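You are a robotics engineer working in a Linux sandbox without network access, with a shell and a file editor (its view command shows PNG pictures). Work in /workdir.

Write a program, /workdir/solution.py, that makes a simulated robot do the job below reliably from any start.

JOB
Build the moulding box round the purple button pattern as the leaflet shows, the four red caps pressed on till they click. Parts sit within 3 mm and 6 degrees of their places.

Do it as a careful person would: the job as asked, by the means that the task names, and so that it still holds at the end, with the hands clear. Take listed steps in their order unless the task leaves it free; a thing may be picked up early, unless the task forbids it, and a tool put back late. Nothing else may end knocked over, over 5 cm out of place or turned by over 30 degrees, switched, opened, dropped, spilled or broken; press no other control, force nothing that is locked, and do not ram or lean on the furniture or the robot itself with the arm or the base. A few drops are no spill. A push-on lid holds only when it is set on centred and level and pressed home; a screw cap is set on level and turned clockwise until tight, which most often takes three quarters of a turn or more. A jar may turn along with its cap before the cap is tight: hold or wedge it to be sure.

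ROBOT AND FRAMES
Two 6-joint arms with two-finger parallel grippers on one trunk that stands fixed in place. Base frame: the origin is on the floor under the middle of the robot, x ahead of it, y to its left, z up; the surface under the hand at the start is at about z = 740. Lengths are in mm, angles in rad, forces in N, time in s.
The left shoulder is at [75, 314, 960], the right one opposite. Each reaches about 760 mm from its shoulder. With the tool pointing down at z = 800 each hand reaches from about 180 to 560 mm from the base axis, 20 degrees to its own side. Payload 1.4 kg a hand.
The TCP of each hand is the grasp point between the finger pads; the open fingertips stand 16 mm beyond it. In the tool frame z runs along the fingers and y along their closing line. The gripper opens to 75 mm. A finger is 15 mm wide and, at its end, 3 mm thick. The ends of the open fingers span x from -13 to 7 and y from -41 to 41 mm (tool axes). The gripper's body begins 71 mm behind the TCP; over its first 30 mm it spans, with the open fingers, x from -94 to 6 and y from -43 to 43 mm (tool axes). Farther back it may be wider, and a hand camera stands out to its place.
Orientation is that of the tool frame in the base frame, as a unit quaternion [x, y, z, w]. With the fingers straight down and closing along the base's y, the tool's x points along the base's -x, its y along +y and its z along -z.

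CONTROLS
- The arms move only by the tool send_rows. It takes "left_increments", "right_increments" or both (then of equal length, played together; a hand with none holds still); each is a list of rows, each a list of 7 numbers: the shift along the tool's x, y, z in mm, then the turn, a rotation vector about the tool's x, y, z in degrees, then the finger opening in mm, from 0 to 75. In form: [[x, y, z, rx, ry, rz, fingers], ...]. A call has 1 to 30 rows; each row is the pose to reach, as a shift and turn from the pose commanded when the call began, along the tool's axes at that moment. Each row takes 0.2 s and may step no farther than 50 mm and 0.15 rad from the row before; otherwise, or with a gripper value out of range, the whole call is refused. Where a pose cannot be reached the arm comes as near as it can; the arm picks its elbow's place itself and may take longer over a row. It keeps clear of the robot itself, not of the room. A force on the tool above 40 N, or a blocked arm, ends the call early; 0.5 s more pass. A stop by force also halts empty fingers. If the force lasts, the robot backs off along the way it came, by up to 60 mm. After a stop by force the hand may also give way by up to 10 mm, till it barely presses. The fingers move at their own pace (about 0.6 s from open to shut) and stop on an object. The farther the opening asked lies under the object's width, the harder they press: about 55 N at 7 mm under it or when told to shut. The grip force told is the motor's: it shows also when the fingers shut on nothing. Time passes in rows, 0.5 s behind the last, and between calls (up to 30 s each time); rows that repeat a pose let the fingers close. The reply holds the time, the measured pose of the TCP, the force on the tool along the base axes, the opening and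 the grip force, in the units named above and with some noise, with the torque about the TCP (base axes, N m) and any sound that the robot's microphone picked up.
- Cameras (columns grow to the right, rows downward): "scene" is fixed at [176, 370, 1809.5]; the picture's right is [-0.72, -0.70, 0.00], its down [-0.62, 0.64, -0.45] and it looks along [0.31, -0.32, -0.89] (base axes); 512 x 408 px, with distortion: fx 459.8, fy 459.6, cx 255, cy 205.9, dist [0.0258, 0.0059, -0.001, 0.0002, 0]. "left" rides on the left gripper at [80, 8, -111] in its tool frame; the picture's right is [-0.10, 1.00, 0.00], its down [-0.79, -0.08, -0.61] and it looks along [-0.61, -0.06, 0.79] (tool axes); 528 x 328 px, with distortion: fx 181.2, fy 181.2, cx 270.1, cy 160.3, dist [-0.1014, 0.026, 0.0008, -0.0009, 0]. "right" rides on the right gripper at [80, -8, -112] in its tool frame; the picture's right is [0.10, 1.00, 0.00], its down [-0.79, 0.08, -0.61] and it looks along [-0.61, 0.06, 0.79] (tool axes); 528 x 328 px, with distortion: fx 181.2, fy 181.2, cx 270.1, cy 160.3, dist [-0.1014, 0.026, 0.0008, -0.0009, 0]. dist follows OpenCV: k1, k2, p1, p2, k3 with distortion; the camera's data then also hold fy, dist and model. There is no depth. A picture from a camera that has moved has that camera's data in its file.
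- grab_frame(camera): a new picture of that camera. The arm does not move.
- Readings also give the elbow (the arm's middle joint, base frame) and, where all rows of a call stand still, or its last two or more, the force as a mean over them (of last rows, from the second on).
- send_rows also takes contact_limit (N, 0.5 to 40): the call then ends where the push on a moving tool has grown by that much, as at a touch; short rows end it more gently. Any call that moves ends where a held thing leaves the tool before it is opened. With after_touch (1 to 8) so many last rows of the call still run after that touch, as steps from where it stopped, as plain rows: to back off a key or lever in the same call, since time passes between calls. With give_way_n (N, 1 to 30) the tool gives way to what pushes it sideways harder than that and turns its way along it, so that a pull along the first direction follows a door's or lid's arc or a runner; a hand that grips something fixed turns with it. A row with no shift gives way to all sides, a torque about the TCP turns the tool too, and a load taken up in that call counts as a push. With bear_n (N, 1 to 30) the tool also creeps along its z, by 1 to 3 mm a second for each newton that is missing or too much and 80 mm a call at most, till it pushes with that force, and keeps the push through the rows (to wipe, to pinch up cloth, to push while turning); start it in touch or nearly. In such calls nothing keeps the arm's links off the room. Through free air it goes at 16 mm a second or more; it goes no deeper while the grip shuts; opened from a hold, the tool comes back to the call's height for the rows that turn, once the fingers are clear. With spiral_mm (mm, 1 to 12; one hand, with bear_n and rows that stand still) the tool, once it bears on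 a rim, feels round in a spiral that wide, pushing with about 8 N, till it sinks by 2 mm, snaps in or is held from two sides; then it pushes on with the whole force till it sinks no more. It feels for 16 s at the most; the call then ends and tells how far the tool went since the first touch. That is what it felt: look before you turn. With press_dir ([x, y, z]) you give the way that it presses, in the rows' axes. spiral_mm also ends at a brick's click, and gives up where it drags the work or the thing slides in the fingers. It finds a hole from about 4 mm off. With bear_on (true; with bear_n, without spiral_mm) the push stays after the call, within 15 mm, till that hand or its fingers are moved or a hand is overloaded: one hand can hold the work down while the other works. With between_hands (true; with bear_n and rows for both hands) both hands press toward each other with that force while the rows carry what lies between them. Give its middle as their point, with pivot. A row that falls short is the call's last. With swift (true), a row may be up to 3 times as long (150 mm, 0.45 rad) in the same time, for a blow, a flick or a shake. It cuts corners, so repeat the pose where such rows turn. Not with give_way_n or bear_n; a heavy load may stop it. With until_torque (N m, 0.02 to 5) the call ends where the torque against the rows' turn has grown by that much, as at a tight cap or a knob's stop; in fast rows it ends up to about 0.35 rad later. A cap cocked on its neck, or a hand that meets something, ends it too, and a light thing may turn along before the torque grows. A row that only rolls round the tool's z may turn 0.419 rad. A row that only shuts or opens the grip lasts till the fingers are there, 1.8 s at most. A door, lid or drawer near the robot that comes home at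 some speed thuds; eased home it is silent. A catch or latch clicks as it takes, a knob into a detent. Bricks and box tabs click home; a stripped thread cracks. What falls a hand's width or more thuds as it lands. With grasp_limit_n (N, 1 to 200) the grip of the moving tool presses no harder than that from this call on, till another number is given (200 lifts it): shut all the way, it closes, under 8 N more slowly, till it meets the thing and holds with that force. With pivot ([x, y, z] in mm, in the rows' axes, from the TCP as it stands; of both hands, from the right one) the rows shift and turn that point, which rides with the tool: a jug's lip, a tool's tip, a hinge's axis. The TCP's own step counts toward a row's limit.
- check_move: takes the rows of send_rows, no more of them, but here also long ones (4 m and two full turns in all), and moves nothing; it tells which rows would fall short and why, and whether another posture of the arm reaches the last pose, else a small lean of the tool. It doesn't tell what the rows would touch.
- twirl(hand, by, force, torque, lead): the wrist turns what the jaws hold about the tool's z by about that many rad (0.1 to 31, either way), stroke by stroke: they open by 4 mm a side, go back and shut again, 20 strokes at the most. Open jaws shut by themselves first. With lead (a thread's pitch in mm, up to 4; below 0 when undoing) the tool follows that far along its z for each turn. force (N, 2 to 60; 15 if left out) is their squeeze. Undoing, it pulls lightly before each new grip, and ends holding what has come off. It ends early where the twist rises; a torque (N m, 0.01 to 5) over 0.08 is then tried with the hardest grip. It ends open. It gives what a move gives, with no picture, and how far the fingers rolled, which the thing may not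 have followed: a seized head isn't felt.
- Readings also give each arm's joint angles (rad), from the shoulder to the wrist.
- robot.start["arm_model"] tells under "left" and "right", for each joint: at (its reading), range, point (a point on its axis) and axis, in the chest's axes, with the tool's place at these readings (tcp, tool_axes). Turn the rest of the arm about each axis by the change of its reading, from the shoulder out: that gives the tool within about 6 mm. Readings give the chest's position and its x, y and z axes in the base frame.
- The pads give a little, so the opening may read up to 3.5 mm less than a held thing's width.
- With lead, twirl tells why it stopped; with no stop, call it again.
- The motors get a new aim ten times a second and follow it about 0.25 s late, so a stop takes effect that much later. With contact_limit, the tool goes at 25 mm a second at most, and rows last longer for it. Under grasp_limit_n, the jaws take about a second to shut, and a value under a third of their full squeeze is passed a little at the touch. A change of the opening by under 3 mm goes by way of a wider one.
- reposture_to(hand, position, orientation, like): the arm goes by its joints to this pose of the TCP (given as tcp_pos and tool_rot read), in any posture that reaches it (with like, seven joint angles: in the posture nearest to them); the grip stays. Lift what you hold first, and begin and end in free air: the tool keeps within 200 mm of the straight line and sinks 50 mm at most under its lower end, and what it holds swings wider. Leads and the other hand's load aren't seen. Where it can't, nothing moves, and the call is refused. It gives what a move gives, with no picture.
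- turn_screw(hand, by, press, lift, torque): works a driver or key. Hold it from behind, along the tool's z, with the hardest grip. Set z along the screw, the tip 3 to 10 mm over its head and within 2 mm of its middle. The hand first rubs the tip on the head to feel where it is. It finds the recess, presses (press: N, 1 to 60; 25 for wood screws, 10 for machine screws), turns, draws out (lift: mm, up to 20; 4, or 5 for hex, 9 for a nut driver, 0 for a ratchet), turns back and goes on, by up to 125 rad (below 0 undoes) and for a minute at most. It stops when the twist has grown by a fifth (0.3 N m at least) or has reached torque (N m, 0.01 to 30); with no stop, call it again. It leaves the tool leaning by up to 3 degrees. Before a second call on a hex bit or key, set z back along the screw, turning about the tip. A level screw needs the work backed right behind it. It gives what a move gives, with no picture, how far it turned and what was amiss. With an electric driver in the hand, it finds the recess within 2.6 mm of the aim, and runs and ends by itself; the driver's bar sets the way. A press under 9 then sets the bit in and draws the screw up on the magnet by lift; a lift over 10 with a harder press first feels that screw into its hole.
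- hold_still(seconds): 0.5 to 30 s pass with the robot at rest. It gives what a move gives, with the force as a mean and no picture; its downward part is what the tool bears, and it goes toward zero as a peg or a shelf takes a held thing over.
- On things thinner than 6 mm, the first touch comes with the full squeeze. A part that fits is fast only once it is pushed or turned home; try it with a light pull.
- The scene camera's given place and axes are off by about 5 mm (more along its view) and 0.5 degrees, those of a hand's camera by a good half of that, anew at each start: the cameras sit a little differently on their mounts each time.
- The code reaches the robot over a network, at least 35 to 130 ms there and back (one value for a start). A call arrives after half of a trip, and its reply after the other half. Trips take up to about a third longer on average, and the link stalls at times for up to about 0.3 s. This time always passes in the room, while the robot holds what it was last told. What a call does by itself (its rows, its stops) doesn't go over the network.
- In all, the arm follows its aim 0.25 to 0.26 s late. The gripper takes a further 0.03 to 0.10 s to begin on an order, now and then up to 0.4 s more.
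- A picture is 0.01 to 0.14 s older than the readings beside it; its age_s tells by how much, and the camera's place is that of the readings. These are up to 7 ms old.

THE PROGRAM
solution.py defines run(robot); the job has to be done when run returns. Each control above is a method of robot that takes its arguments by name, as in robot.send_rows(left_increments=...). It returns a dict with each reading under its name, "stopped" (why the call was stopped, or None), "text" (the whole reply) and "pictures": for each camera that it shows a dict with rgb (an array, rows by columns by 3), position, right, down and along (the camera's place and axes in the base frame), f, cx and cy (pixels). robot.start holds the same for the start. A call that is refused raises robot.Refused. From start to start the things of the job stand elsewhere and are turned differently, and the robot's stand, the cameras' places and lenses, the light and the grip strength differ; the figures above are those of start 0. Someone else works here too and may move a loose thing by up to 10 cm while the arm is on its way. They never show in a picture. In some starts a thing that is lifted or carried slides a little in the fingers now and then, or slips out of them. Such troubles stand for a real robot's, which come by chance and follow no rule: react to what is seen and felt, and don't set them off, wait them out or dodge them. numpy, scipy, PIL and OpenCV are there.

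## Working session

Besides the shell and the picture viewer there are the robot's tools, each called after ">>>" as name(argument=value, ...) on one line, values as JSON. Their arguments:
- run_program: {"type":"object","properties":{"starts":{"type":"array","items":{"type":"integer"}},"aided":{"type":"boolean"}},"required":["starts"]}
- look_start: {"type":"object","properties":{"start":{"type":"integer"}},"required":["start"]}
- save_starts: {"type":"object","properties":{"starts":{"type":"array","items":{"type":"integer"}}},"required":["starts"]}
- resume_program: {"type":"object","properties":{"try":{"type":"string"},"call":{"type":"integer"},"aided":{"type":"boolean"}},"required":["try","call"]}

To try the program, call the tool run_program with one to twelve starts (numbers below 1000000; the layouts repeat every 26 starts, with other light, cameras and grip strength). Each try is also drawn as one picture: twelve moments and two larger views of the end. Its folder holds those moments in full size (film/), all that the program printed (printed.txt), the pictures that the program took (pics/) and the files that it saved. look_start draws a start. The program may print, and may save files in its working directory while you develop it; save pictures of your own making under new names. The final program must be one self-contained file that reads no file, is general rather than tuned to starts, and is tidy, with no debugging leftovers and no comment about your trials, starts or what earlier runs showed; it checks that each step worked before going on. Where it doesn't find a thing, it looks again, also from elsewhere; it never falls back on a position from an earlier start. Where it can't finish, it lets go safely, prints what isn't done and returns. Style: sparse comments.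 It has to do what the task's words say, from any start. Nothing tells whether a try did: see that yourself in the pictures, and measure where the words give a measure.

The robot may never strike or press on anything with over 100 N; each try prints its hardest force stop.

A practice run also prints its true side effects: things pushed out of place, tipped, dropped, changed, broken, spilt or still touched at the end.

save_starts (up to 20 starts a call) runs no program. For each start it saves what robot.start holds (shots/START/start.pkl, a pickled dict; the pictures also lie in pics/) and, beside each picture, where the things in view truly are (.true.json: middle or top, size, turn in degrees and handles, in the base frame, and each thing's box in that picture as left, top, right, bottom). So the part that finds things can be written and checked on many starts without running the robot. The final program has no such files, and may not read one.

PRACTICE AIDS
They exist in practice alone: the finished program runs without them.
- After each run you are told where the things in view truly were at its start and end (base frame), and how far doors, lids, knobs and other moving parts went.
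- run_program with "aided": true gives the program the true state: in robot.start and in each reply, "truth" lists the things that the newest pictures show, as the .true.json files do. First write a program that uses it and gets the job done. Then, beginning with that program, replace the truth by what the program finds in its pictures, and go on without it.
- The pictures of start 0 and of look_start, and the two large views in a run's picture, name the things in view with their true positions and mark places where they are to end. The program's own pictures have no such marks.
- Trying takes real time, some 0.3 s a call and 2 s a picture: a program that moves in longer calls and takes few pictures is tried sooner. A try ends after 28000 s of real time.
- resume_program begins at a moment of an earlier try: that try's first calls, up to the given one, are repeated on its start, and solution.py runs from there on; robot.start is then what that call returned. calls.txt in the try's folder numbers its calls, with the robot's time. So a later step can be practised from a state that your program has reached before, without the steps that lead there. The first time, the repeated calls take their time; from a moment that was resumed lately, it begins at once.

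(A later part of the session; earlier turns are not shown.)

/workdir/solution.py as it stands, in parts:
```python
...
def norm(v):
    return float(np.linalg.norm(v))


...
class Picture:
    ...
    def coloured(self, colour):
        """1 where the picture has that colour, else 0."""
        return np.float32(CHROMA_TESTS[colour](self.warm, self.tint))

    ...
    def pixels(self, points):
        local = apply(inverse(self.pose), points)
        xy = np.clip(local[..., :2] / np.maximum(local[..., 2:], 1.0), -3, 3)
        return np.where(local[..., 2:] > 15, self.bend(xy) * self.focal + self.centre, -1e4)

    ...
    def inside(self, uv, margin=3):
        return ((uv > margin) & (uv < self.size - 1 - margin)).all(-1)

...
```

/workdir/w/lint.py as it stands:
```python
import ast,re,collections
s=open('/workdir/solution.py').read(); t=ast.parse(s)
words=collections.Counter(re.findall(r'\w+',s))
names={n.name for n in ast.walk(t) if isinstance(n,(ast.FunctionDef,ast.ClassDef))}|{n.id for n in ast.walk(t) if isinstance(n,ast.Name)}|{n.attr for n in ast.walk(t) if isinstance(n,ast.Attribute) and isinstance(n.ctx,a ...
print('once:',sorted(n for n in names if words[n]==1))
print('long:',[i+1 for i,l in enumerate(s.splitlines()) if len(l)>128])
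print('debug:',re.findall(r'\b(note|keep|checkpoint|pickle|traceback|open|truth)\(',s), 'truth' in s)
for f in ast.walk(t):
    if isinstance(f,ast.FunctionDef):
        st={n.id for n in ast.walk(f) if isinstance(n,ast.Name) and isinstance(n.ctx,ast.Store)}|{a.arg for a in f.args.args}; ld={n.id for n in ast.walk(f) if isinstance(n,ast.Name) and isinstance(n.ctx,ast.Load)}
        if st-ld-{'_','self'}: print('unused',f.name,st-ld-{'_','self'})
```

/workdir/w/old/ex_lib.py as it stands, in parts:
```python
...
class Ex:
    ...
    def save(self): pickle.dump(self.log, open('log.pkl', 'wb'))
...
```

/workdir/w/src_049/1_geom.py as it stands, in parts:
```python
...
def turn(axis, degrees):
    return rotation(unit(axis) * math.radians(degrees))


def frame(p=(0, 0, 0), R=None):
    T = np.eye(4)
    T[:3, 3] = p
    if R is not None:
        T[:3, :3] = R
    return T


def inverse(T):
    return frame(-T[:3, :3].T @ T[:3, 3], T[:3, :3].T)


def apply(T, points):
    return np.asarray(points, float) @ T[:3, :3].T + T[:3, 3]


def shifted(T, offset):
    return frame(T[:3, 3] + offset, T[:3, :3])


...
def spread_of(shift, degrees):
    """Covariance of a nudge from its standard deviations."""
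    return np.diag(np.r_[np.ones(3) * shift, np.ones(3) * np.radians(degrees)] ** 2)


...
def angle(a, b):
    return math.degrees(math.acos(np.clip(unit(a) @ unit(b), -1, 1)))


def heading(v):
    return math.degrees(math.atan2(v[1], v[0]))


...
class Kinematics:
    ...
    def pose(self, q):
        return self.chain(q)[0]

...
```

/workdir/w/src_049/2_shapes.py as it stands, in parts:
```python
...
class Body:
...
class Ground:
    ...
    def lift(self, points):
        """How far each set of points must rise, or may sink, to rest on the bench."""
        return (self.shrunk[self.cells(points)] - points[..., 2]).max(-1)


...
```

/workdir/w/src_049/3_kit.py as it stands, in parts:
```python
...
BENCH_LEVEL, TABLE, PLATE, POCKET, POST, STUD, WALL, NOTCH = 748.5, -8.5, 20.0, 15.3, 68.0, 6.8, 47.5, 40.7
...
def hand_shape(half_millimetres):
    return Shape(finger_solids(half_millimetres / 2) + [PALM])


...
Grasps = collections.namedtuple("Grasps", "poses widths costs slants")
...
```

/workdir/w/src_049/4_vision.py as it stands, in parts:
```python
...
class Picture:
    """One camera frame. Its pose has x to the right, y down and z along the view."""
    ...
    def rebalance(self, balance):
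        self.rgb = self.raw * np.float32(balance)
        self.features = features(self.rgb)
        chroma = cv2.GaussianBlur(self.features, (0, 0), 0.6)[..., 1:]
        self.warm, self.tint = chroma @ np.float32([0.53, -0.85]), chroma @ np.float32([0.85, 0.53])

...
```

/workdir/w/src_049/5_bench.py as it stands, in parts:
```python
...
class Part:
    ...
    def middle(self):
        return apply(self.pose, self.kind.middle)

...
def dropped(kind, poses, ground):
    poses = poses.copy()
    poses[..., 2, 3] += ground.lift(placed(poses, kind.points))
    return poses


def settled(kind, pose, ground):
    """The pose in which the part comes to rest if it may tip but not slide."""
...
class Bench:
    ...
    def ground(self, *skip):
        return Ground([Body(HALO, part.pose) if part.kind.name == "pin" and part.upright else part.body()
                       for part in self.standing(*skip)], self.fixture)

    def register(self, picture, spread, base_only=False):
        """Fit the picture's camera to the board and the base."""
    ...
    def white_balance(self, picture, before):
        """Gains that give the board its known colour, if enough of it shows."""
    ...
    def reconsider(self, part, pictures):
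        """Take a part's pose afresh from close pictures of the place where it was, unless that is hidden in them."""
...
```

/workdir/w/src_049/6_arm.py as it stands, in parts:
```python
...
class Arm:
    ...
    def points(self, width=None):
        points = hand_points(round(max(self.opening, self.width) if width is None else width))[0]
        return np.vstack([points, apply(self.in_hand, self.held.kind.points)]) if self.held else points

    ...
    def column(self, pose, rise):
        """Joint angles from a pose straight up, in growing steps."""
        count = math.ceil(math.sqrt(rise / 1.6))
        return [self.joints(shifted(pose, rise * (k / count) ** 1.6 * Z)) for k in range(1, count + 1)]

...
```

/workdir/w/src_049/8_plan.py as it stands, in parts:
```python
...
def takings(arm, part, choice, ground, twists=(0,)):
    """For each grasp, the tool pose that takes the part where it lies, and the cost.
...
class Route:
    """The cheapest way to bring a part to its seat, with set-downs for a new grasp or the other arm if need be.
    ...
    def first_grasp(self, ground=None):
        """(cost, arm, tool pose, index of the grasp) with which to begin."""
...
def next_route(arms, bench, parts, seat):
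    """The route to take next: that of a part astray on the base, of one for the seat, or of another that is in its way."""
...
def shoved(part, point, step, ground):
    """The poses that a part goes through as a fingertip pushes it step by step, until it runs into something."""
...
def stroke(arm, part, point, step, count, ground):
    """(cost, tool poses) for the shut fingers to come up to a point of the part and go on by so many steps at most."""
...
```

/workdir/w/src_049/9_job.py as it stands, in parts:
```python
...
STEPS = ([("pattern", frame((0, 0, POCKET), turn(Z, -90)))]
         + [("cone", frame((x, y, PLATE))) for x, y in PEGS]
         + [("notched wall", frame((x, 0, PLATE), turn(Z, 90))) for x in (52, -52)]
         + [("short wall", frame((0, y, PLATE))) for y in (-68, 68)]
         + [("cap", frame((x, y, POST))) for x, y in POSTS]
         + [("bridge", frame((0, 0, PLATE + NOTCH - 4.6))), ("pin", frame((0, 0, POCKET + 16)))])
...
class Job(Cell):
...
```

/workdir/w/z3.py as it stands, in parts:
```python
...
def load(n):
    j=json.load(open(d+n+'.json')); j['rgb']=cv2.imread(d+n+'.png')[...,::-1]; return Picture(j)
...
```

View /workdir/w/a.png

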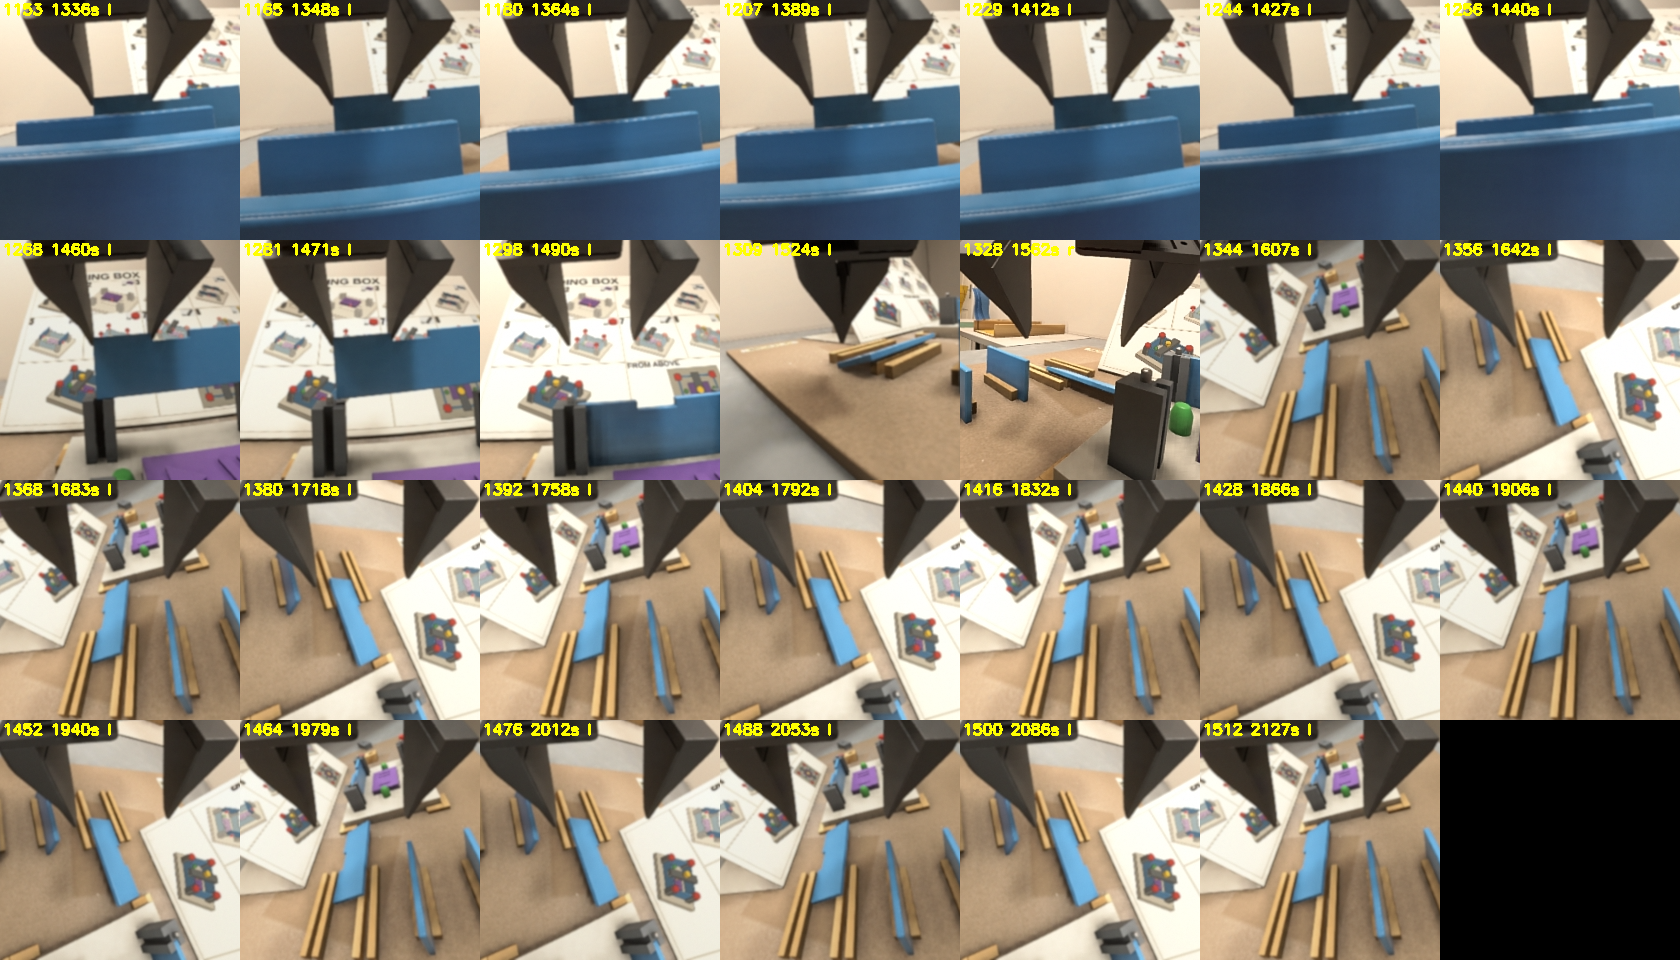

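```bash
cd /workdir && cat > w/z4.py <<'E'
import sys,json,cv2,pickle,types,time,numpy as np
src=''.join(open(f).read() for f in sorted(__import__('glob').glob('/workdir/src/[1-9]_*.py')))
exec('\n'.join(l for l in src.split('\n') if not l.endswith('#dbg')))
np.set_printoptions(precision=2,suppress=True,linewidth=200)
def world(layout=18,at=(615,-70),seated=4):
    robot=types.SimpleNamespace(start=pickle.load(open(f'/workdir/shots/{layout}/start.pkl','rb')))
    job=Job(robot); bench=job.bench
    for a in job.arms: a.calibration.stand=inverse(frame((*at,BENCH_LEVEL)))
    for name,seat in STEPS[:seated]:
        p=[p for p in bench.parts if p.kind.name==name and p.seat is None][-1]; p.pose=seat; p.seat=seat
    loose=[p for p in bench.parts if p.pose is None]
    for p,(x,y) in zip(loose,[(551,-378),(537,-212),(702,-318),(430,-245),(704,-400),(492,-310)]): p.pose=frame((x-615,y+70,0)); p.sure=True
    wall=[p for p in bench.parts if p.kind.name=='notched wall' and p.seat is None][0]
    for p in bench.parts: p.sure=True
    wall.fell=True
    return job,bench,wall
def lay(bench,wall,x,y,yaw=90,roll=90):
    T=frame((x,y,30),turn(Z,yaw)@turn(X,roll))@frame(-wall.kind.middle); g=bench.ground(wall)
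    wall.pose=settled(wall.kind,dropped(wall.kind,T,g),g)
if __name__=='__main__':
    job,bench,wall=world()
    for y in (175,245):
        lay(bench,wall,56,y); print(wall.middle,wall.pose[:3,:3].T.ravel())
        for len_ in (0,4):
            wall.leniency=len_; t=time.time()
            r=next_route(job.arms,bench,[wall],STEPS[4][1]); print('route',r and (r.part.kind.name,r.first_grasp()[0]),round(time.time()-t,1))
        g=bench.ground(wall); kind=wall.kind; points=apply(wall.pose,kind.points)
        for degrees,share in itertools.product(range(0,360,45),np.linspace(.1,.9,5)):
            way,across,_=turn(Z,heading(wall.pose[:3,0])+degrees).T
            line=(points@across).min()+share*np.ptp(points@across)
            point=points[np.argmin(points@way+2*np.abs(points@across-line))]
            poses=shoved(wall,point,8*way,g)
            c,tools=stroke(job.arms[0],wall,point,8*way,len(poses)-1,g); c2,t2=stroke(job.arms[0],wall,point,8*way,8,g)
            if len(poses)>1 or np.isfinite(c2): print(way[:2],point,len(poses),round(c,1),len(tools),round(c2,1),len(t2))
E
time python3 w/z4.py
```

```text
[ 56.   175.    10.12] [-0.    1.    0.09 -0.09 -0.09  0.99  1.   -0.    0.09]
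route ('notched wall', np.float64(26.394885255751408)) 11.4
route ('notched wall', np.float64(24.54043727879528)) 3.4
[-0.71  0.7 ] [ 80.44 219.81  13.85] 2 inf 0 inf 0
[-0.71  0.7 ] [ 74.18 190.97  10.8 ] 2 inf 0 inf 0
[-1. -0.] [ 80.42 225.47  14.34] 2 2.0 4 2.0 11
[-1. -0.] [ 80.5  202.85  12.38] 1 inf 0 1.7 11
[-1. -0.] [ 73.84 172.19   9.14] 9 inf 0 inf 0
[-1. -0.] [ 80.71 147.36   7.58] 2 inf 0 inf 0
[-1. -0.] [ 80.79 124.74   5.63] 2 inf 0 inf 0
[-0.7  -0.71] [ 50.51 237.48  12.78] 1 inf 0 3.6 6
[-0.7  -0.71] [ 80.37 236.77  15.32] 1 inf 0 1.7 8
[-0.7  -0.71] [ 80.5  202.85  12.38] 1 inf 0 2.8 11
[ 0. -1.] [ 39.27 237.53  11.81] 1 inf 0 3.2 11
[ 0. -1.] [ 45.18 237.5   12.32] 1 inf 0 4.4 6
[ 0. -1.] [ 56.71 237.46  13.32] 1 inf 0 2.8 8
[ 0. -1.] [ 67.38 237.42  14.24] 1 inf 0 2.3 6
[ 0. -1.] [ 74.01 237.4   14.82] 1 inf 0 2.1 5
[ 0.71 -0.7 ] [ 33.45 130.57   2.02] 2 5.7 4 5.7 4
[ 0.71 -0.7 ] [ 33.31 166.47   5.13] 1 inf 0 7.4 6
[ 0.71 -0.7 ] [ 32.66 236.56  15.73] 1 inf 0 6.3 9
[ 0.71 -0.7 ] [ 62.48 237.44  13.82] 1 inf 0 3.2 6
[1. 0.] [ 33.47 124.92   1.53] 7 6.6 4 6.6 4
[1. 0.] [ 33.38 148.85   3.6 ] 6 5.7 5 5.7 5
[1. 0.] [ 33.29 172.34   5.63] 7 5.5 6 5.5 6
[1. 0.] [ 33.34 201.27  13.33] 6 inf 0 inf 0
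[1. 0.] [ 33.09 225.2   10.21] 6 inf 0 inf 0
[0.7  0.71] [ 61.83 112.52   7.49] 2 inf 0 inf 0
[0.7  0.71] [ 33.38 148.85   3.6 ] 1 inf 0 7.4 9
[0.7  0.71] [ 33.25 184.09   6.65] 1 inf 0 3.4 4
[ 56.   245.    14.68] [ 0.  1. -0. -0.  0.  1.  1. -0.  0.]
route ('notched wall', np.float64(25.452207366593903)) 3.5
route ('notched wall', np.float64(24.444955790817403)) 3.6
[0. 1.] [ 74.11 182.5   12.41] 13 inf 0 inf 0
[0. 1.] [ 67.46 182.5   16.95] 13 4.9 6 4.9 6
[0. 1.] [ 56.75 182.5   12.41] 12 4.6 5 4.6 5
[0. 1.] [ 45.17 182.5   12.41] 13 2.3 4 2.3 4
[0. 1.] [ 39.24 182.5   16.95] 13 3.2 6 3.2 6
[-0.71  0.71] [ 80.5  289.88  12.41] 11 1.5 13 1.5 11
[-0.71  0.71] [ 74.11 260.9   12.41] 9 1.5 11 1.5 11
[-0.71  0.71] [ 80.5  217.15  12.41] 11 inf 0 inf 0
[-0.71  0.71] [ 80.5  183.1   12.41] 13 5.1 6 5.1 6
[-0.71  0.71] [ 50.96 182.5   12.41] 10 2.5 4 2.5 4
[-1.  0.] [ 80.5  295.55  12.41] 9 4.2 11 4.2 11
[-1.  0.] [ 80.5  267.18  12.41] 7 1.5 9 1.5 11
[-1.  0.] [ 73.7  247.95  12.41] 8 1.5 10 1.5 11
[-1.  0.] [ 80.5  222.82  12.41] 7 2.0 9 2.0 11
[-1.  0.] [ 80.5  194.45  12.41] 9 4.4 11 4.4 11
[-0.71 -0.71] [ 50.96 307.5   12.41] 10 2.9 9 2.9 9
[-0.71 -0.71] [ 80.5  306.9   12.41] 13 2.9 14 2.9 11
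[-0.71 -0.71] [ 80.5  272.85  12.41] 11 3.2 11 3.2 11
[-0.71 -0.71] [ 74.11 228.5   17.55] 9 1.7 7 1.7 7
[-0.71 -0.71] [ 80.5  200.12  12.41] 11 2.8 13 2.8 11
[-0. -1.] [ 39.24 307.5   12.41] 13 2.9 12 2.9 11
[-0. -1.] [ 45.18 307.5   12.41] 11 2.9 12 2.9 11
[-0. -1.] [ 56.75 307.5   12.41] 11 1.5 13 1.4 11
[-0. -1.] [ 67.46 307.5   12.41] 11 1.3 13 1.3 11
[-0. -1.] [ 74.11 307.5   12.41] 13 3.0 14 2.9 11
[ 0.71 -0.71] [ 33.   200.12  12.41] 11 2.8 9 2.8 9
[ 0.71 -0.71] [ 33.   236.16  12.41] 7 6.4 9 6.4 9
[ 0.71 -0.71] [ 33.   271.53  12.41] 11 1.7 11 1.7 11
[ 0.71 -0.71] [ 33.   306.9   16.95] 13 1.7 15 1.6 11
[ 0.71 -0.71] [ 62.54 307.5   12.41] 10 3.0 12 2.9 11
[ 1. -0.] [ 33.   194.89  12.41] 9 4.2 11 4.2 11
[ 1. -0.] [ 33.   218.47  12.41] 8 1.9 10 1.9 11
[ 1. -0.] [ 33.   247.95  12.41] 8 1.5 10 1.5 11
[ 1. -0.] [ 33.   271.53  12.41] 8 1.5 10 1.5 11
[ 1. -0.] [ 33.   295.11  12.41] 9 4.2 11 4.2 11
[0.71 0.71] [ 62.54 182.5   12.41] 10 3.2 5 3.2 5
[0.71 0.71] [ 33.   183.1   12.41] 13 4.2 6 4.2 6
[0.71 0.71] [ 33.   218.47  12.41] 13 3.9 9 3.9 9
[0.71 0.71] [ 33.   253.84  12.41] 9 1.5 11 1.5 11
[0.71 0.71] [ 33.   289.88  12.41] 11 1.5 13 1.5 11
real	0m31.633s
user	0m30.903s
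sys	0m0.552s
```

```bash
cd /workdir && cat > w/z5.py <<'E'
exec(open('/workdir/w/z4.py').read().split("if __name__")[0])
d='/workdir/runs/049_start564/pics/'
def shot(job,n,op=75):
    bench=job.bench; j=json.load(open(d+n+'.json')); j['rgb']=cv2.imread(d+n+'.png')[...,::-1]; p=Picture(j); arm=job.arms[n.endswith('right')]; best=None
    for k in range(3):
        p.pose=arm.calibration.stand@p.read
        for s in (spread_of(8,2.5),spread_of(1.5,.5)):
            p.robot=[Body(hand_shape(2*op),p.pose@inverse(arm.mount))]; f=bench.register(p,s); p.pose=inverse(f.motion)@p.pose
        if best is None or f.quality>best[0]: best=(f.quality,p.pose)
    p.pose=best[1]; p.robot=[Body(hand_shape(2*op),p.pose@inverse(arm.mount))]; p.fitted=True; p.rebalance(bench.white_balance(p,np.ones(3))); print(n,best[0]); return p
job,bench,wall=world(); lay(bench,wall,56,175)
pics=[shot(job,n) for n in ('1582_left','1586_left')]
for k in range(2):
    bench.reconsider(wall,pics); print(wall.middle,wall.pose[:3,:3].T.ravel(),len(wall.sightings))
np.save('/workdir/w/wall564.npy',wall.pose)
wall.leniency=4
r=next_route(job.arms,bench,[wall],STEPS[4][1]); print('route',r and (r.part.kind.name,r.first_grasp()[0]))
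g=bench.ground(wall); kind=wall.kind; points=apply(wall.pose,kind.points); print('lift',g.lift(points))
for degrees,share in itertools.product(range(0,360,45),np.linspace(.1,.9,5)):
    way,across,_=turn(Z,heading(wall.pose[:3,0])+degrees).T
    line=(points@across).min()+share*np.ptp(points@across)
    point=points[np.argmin(points@way+2*np.abs(points@across-line))]
    poses=shoved(wall,point,8*way,g)
    res=[stroke(a,wall,point,8*way,n,g) for a in job.arms for n in (len(poses)-1,8)]
    if len(poses)>2 or any(np.isfinite(c) for c,_ in res): print(way[:2],point,len(poses),[(round(float(c),1),len(t)) for c,t in res])
E
time python3 w/z5.py
```

```text
1582_left 0.8380520951302378
1586_left 0.812960235640648
[ 55.24 174.15  10.27] [-0.01  1.    0.02  0.31 -0.01  0.95  0.95  0.01 -0.31] 2
[ 55.01 174.15  10.62] [-0.    1.    0.01  0.32 -0.01  0.95  0.95  0.01 -0.32] 2
route None
lift 0.5839237064496317
[-0.  1.] [ 73.38 112.38   6.71] 13 [(inf, 0), (inf, 0), (inf, 0), (inf, 0)]
[-0.  1.] [ 65.44 111.78   3.94] 13 [(inf, 0), (inf, 0), (inf, 0), (inf, 0)]
[-0.  1.] [ 56.18 111.63  11.84] 13 [(inf, 0), (inf, 0), (inf, 0), (inf, 0)]
[-0.  1.] [ 45.94 112.12  15.91] 13 [(inf, 0), (inf, 0), (inf, 0), (inf, 0)]
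[-0.  1.] [ 38.69 111.53  12.91] 13 [(inf, 0), (inf, 0), (inf, 0), (inf, 0)]
[-0.71  0.7 ] [ 78.37 219.19   6.37] 3 [(inf, 0), (inf, 0), (inf, 0), (inf, 0)]
[-0.71  0.7 ] [ 72.83 190.18   7.23] 3 [(inf, 0), (inf, 0), (inf, 0), (inf, 0)]
[-0.71  0.7 ] [ 78.68 152.15   5.43] 4 [(inf, 0), (inf, 0), (inf, 0), (inf, 0)]
[-0.71  0.7 ] [ 77.77 118.17  -0.12] 7 [(inf, 0), (inf, 0), (inf, 0), (inf, 0)]
[-0.71  0.7 ] [ 50.83 111.58  13.63] 8 [(inf, 0), (inf, 0), (inf, 0), (inf, 0)]
[-1. -0.] [ 78.35 224.87   6.45] 3 [(inf, 0), (inf, 0), (inf, 0), (inf, 0)]
[-1. -0.] [ 78.48 196.5    6.05] 3 [(inf, 0), (inf, 0), (inf, 0), (inf, 0)]
[-1. -0.] [ 72.15 171.32   7.86] 3 [(inf, 0), (inf, 0), (inf, 0), (inf, 0)]
[-1. -0.] [ 78.71 146.48   5.35] 8 [(inf, 0), (inf, 0), (inf, 0), (inf, 0)]
[-1. -0.] [ 78.81 123.78   5.03] 11 [(inf, 0), (inf, 0), (inf, 0), (inf, 0)]
[ 0. -1.] [ 38.11 236.52  14.67] 1 [(inf, 0), (3.2, 11), (inf, 0), (inf, 0)]
[ 0. -1.] [ 45.37 235.91  17.65] 1 [(inf, 0), (4.6, 11), (inf, 0), (inf, 0)]
[ 0. -1.] [ 55.8  236.01  14.15] 1 [(inf, 0), (5.1, 8), (inf, 0), (inf, 0)]
[ 0. -1.] [ 64.86 236.77   5.7 ] 1 [(inf, 0), (4.3, 5), (inf, 0), (inf, 0)]
[ 0. -1.] [ 72.81 236.17   8.45] 1 [(inf, 0), (7.3, 4), (inf, 0), (inf, 0)]
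[ 0.71 -0.7 ] [ 32.69 129.1   15.15] 1 [(inf, 0), (4.6, 4), (inf, 0), (inf, 0)]
[ 0.71 -0.7 ] [ 32.52 165.13  15.65] 1 [(inf, 0), (3.4, 6), (inf, 0), (inf, 0)]
[ 0.71 -0.7 ] [ 32.36 200.5   16.15] 1 [(inf, 0), (2.8, 9), (inf, 0), (inf, 0)]
[ 0.71 -0.7 ] [ 32.22 230.19  16.57] 1 [(inf, 0), (7.0, 9), (inf, 0), (inf, 0)]
[1. 0.] [ 32.71 123.87  15.07] 1 [(inf, 0), (5.6, 4), (inf, 0), (inf, 0)]
[1. 0.] [ 32.6  147.45  15.41] 1 [(inf, 0), (4.5, 5), (inf, 0), (5.7, 4)]
[1. 0.] [ 32.47 176.92  15.82] 1 [(inf, 0), (1.8, 11), (inf, 0), (inf, 0)]
[1. 0.] [ 32.36 200.5   16.15] 1 [(inf, 0), (1.7, 11), (inf, 0), (inf, 0)]
[1. 0.] [ 32.25 224.07  16.48] 1 [(inf, 0), (1.6, 11), (inf, 0), (inf, 0)]
[0.7  0.71] [ 61.53 111.68  10.04] 5 [(inf, 0), (inf, 0), (inf, 0), (inf, 0)]
[0.7  0.71] [ 32.74 117.75  14.99] 1 [(inf, 0), (6.0, 5), (inf, 0), (inf, 0)]
[0.7  0.71] [ 32.58 151.8   15.47] 1 [(inf, 0), (5.1, 9), (inf, 0), (inf, 0)]
[0.7  0.71] [ 32.44 182.81  15.9 ] 1 [(inf, 0), (5.7, 8), (inf, 0), (inf, 0)]
[0.7  0.71] [ 32.28 218.84  16.41] 1 [(inf, 0), (3.4, 9), (inf, 0), (inf, 0)]
real	0m22.000s
user	0m21.898s
sys	0m0.425s
```

```bash
cd /workdir && python3 - <<'E'
import glob,cv2,numpy as np
run='049_start564'
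calls=[l.split() for l in open(f'runs/{run}/calls.txt')]
g=[(int(c[0]),float(c[1])) for c in calls if c[3]=='grab_frame']
P=sorted(glob.glob(f'runs/{run}/pics/*.png'),key=lambda p:int(p.split('/')[-1].split('_')[0]))[3:]
L=[(n,t,p) for (n,t),p in zip(g,P) if 325<t<412]
print([(n,round(t),p.split('/')[-1][:-4]) for n,t,p in L])
ims=[]
for n,t,p in L[-14:]:
    im=cv2.imread(p)[:240,150:390][::-1,::-1].copy(); cv2.putText(im,f'{p.split("/")[-1][:-4]} {t:.0f}s',(2,14),0,0.5,(0,255,255),2); ims.append(im)
while len(ims)%7: ims.append(0*ims[0])
cv2.imwrite('w/a.png',np.vstack([np.hstack(ims[i:i+7]) for i in range(0,len(ims),7)]))
E
grep -n "class Ground" -A48 src/2_shapes.py
```

```text
[(215, 341, '250_left'), (221, 346, '256_left'), (225, 350, '261_left'), (231, 358, '267_left'), (234, 363, '270_left'), (238, 372, '275_left'), (241, 389, '278_left'), (250, 399, '288_left'), (254, 402, '292_left'), (256, 404, '294_left'), (259, 410, '297_left'), (261, 412, '300_left')]
121:class Ground:
122-    """A height map of the bench, in 1 mm cells."""
123-
124-    CORNER, SIZE = np.array([-400, -640]), (780, 1240)
125-    MARGINS = (0, 2, 4, 7, 12, 22)
126-
127-    def __init__(self, bodies, under=None):
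128-        self.height = np.full(self.SIZE, TABLE, np.float32) if under is None else under.height.copy()
129-        for body in bodies:
130-            for solid in body.shape.solids:
131-                self.stamp(solid, body.pose)
132-
133-    def stamp(self, solid, pose):
134-        corners = apply(pose, solid.corners)[:, :2] - self.CORNER
135-        low = np.clip(np.floor(corners.min(0)), 0, self.SIZE).astype(int)
136-        high = np.clip(np.ceil(corners.max(0)) + 1, 0, self.SIZE).astype(int)
137-        x, y = np.arange(low[0], high[0])[:, None] + self.CORNER[0], np.arange(low[1], high[1]) + self.CORNER[1]
138-        top, bottom = np.full(high - low, np.inf), np.full(high - low, -np.inf)
139-        for a, b, c, d in solid.planes @ inverse(pose):
140-            c = c if abs(c) > 1e-6 else 1e-6
141-            level = (0.01 - a * x - b * y - d) / c
142-            top, bottom = (np.minimum(top, level), bottom) if c > 0 else (top, np.maximum(bottom, level))
143-        cells = self.height[low[0]:high[0], low[1]:high[1]]
144-        np.maximum(cells, np.where(top >= bottom, top, TABLE), out=cells)
145-
146-    @functools.cached_property
147-    def grown(self):
148-        maps = [self.height]
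149-        for step in np.diff(self.MARGINS):
150-            maps.append(cv2.dilate(maps[-1], cv2.getStructuringElement(cv2.MORPH_ELLIPSE, (2 * step + 1,) * 2)))
151-        return np.stack(maps, -1).reshape(-1, len(maps))
152-
153-    @functools.cached_property
154-    def shrunk(self):
155-        return cv2.erode(self.height, np.ones((3, 3))).ravel()
156-
157-    def cells(self, points):
158-        ij = np.clip((points[..., :2] - self.CORNER + 0.5).astype(int), 0, np.subtract(self.SIZE, 1))
159-        return ij[..., 0] * self.SIZE[1] + ij[..., 1]
160-
161-    def clearance(self, points):
162-        """How far each point is from what stands on the bench, 24 mm at most."""
163-        above = points[..., 2:].astype(np.float32) - self.grown[self.cells(points)]
164-        return np.minimum(above, np.float32(self.MARGINS) * 1.05 + 0.9).max(-1)
165-
166-    def lift(self, points):
167-        """How far each set of points must rise, or may sink, to rest on the bench."""
168-        return (self.shrunk[self.cells(points)] - points[..., 2]).max(-1)
169-
```

View /workdir/w/a.png

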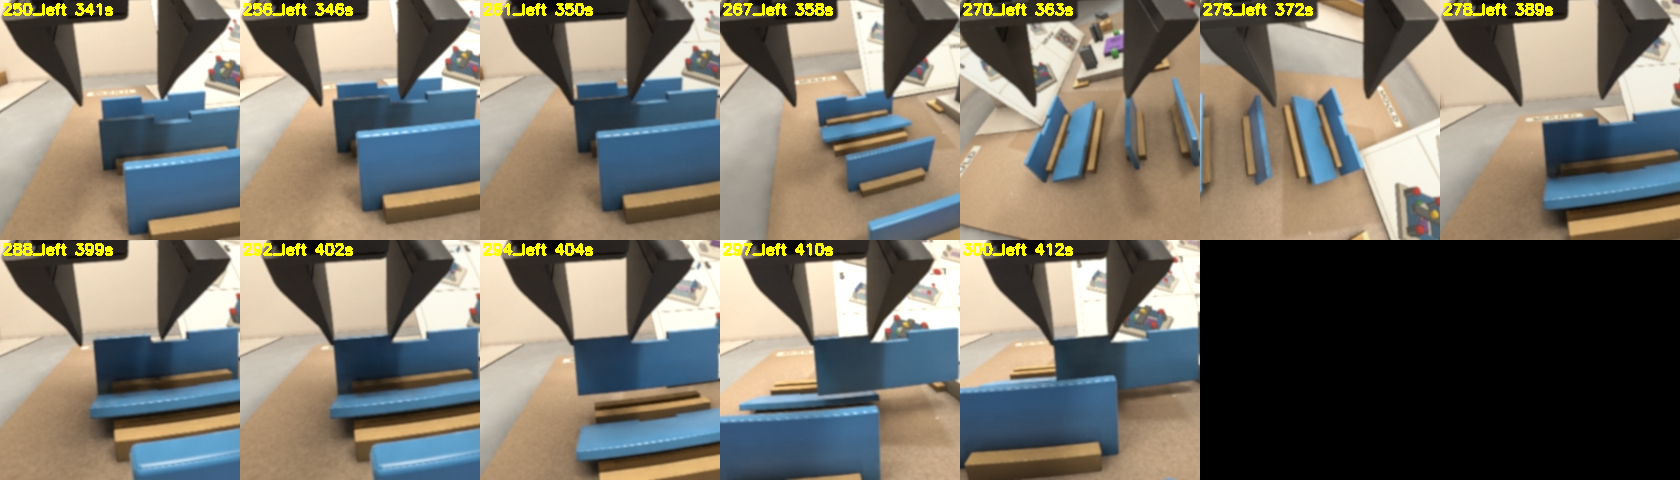

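```bash
cd /workdir && cat > w/z6.py <<'E'
exec(open('/workdir/w/z4.py').read().split("if __name__")[0])
job,bench,wall=world(); T=np.load('/workdir/w/wall564.npy'); kind=wall.kind
few = Grasps(*(column[::3] for column in kind.grasps))
for dy in map(int,sys.argv[1:]):
    wall.pose=shifted(T,dy*Y); g=bench.ground(wall); out=[]
    for len_ in (0,1.5,3):
        wall.leniency=len_
        r=Route(job.arms,wall,g,STEPS[4][1]); c=r.first_grasp()
        out.append((len_,round(float(takings(job.arms[0],wall,few,g)[1].min()),1),round(float(takings(job.arms[0],wall,kind.grasps,g)[1].min()),1),round(float(c[0]),1)))
    print(round(wall.middle[1]),out,c[2][:3,3],round(angle(c[2][:3,2],-Z)),flush=True)
E
(timeout 100 python3 w/z6.py 8 24 40 & timeout 100 python3 w/z6.py 16 32 70; wait)
```

```text
182 [(0, inf, inf, inf), (1.5, inf, inf, inf), (3, inf, inf, inf)] [ 51.81 158.14   8.46] 89
190 [(0, inf, inf, inf), (1.5, inf, inf, inf), (3, inf, inf, inf)] [ 51.81 166.14   8.46] 89
198 [(0, inf, inf, inf), (1.5, inf, inf, inf), (3, inf, inf, inf)] [ 51.81 174.14   8.46] 89
206 [(0, inf, inf, inf), (1.5, inf, inf, inf), (3, inf, inf, inf)] [ 51.81 182.14   8.46] 89
214 [(0, inf, inf, inf), (1.5, inf, inf, inf), (3, inf, inf, inf)] [ 51.81 190.14   8.46] 89
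244 [(0, inf, inf, inf), (1.5, inf, inf, inf), (3, inf, inf, inf)] [ 51.81 220.14   8.46] 89
```

```bash
cd /workdir && cat > w/z7.py <<'E'
exec(open('/workdir/w/z4.py').read().split("if __name__")[0])
import glob
B={539:(565,80),540:(515,-20),541:(565,80),542:(565,130),543:(565,-20),544:(565,-20),545:(565,-20),546:(515,30),547:(615,80),548:(515,30),560:(515,-70)}
ims=[]
for s,at in B.items():
    r=f'/workdir/runs/049_start{s}'
    calls=[l.split() for l in open(r+'/calls.txt')]; g=[float(c[1]) for c in calls if c[3]=='grab_frame']
    P=sorted(glob.glob(r+'/pics/*.png'),key=lambda p:int(p.split('/')[-1].split('_')[0]))[3:]
    for y in (54,-54):
        for t,f in list(zip(g,P))[::-1]:
            if 'scene' in f: continue
            j=json.load(open(f[:-4]+'.json')); im=cv2.imread(f); j['rgb']=im[...,::-1]; p=Picture(j)
            uv=p.pixels(np.array([at[0],at[1]+y,779.])); other=p.pixels(np.array([at[0],at[1]-y,779.]))
            n,lab,st,cen=cv2.connectedComponentsWithStats(np.uint8(p.coloured('green')))
            full=(181/norm(p.pose[:3,3]-[at[0],at[1]+y,779]))**2*200
            k=[i for i in range(1,n) if norm(cen[i]-uv)<min(26,norm(cen[i]-other)) and st[i,4]>0.85*full]
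            if k and p.inside(cen[k[0]],36):
                u,v=np.int32(cen[k[0]]); c=cv2.resize(im[v-35:v+35,u-35:u+35][::-1,::-1],None,fx=3,fy=3,interpolation=cv2.INTER_CUBIC)
                cv2.putText(c,f'{s} y{y:+d} {t:.0f}/{g[-1]:.0f}s',(2,14),0,0.5,(0,255,255),2); ims.append(c); break
        else: print('none',s,y)
while len(ims)%8: ims.append(0*ims[0])
cv2.imwrite('/workdir/w/a.png',np.vstack([np.hstack(ims[i:i+8]) for i in range(0,len(ims),8)]))
E
python3 w/z7.py; md5sum solution.py runs/049_start564/solution.py; python3 w/lint.py
```

```text
2e73ff5bbc03d1447a91e5becd8211aa  solution.py
2e73ff5bbc03d1447a91e5becd8211aa  runs/049_start564/solution.py
once: ['run', 'setattr', 'staticmethod', 'tuple', 'vars']
long: []
debug: [] False
```

View /workdir/w/a.png

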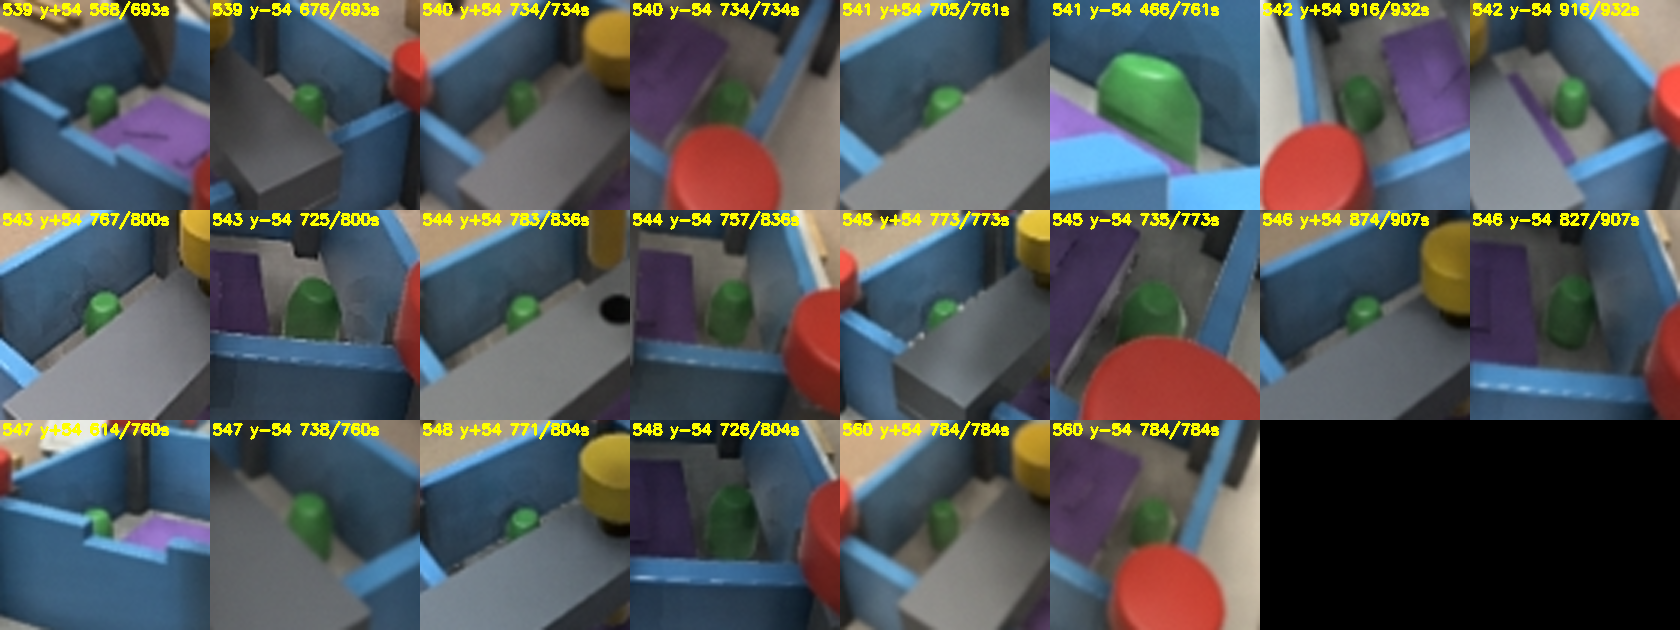

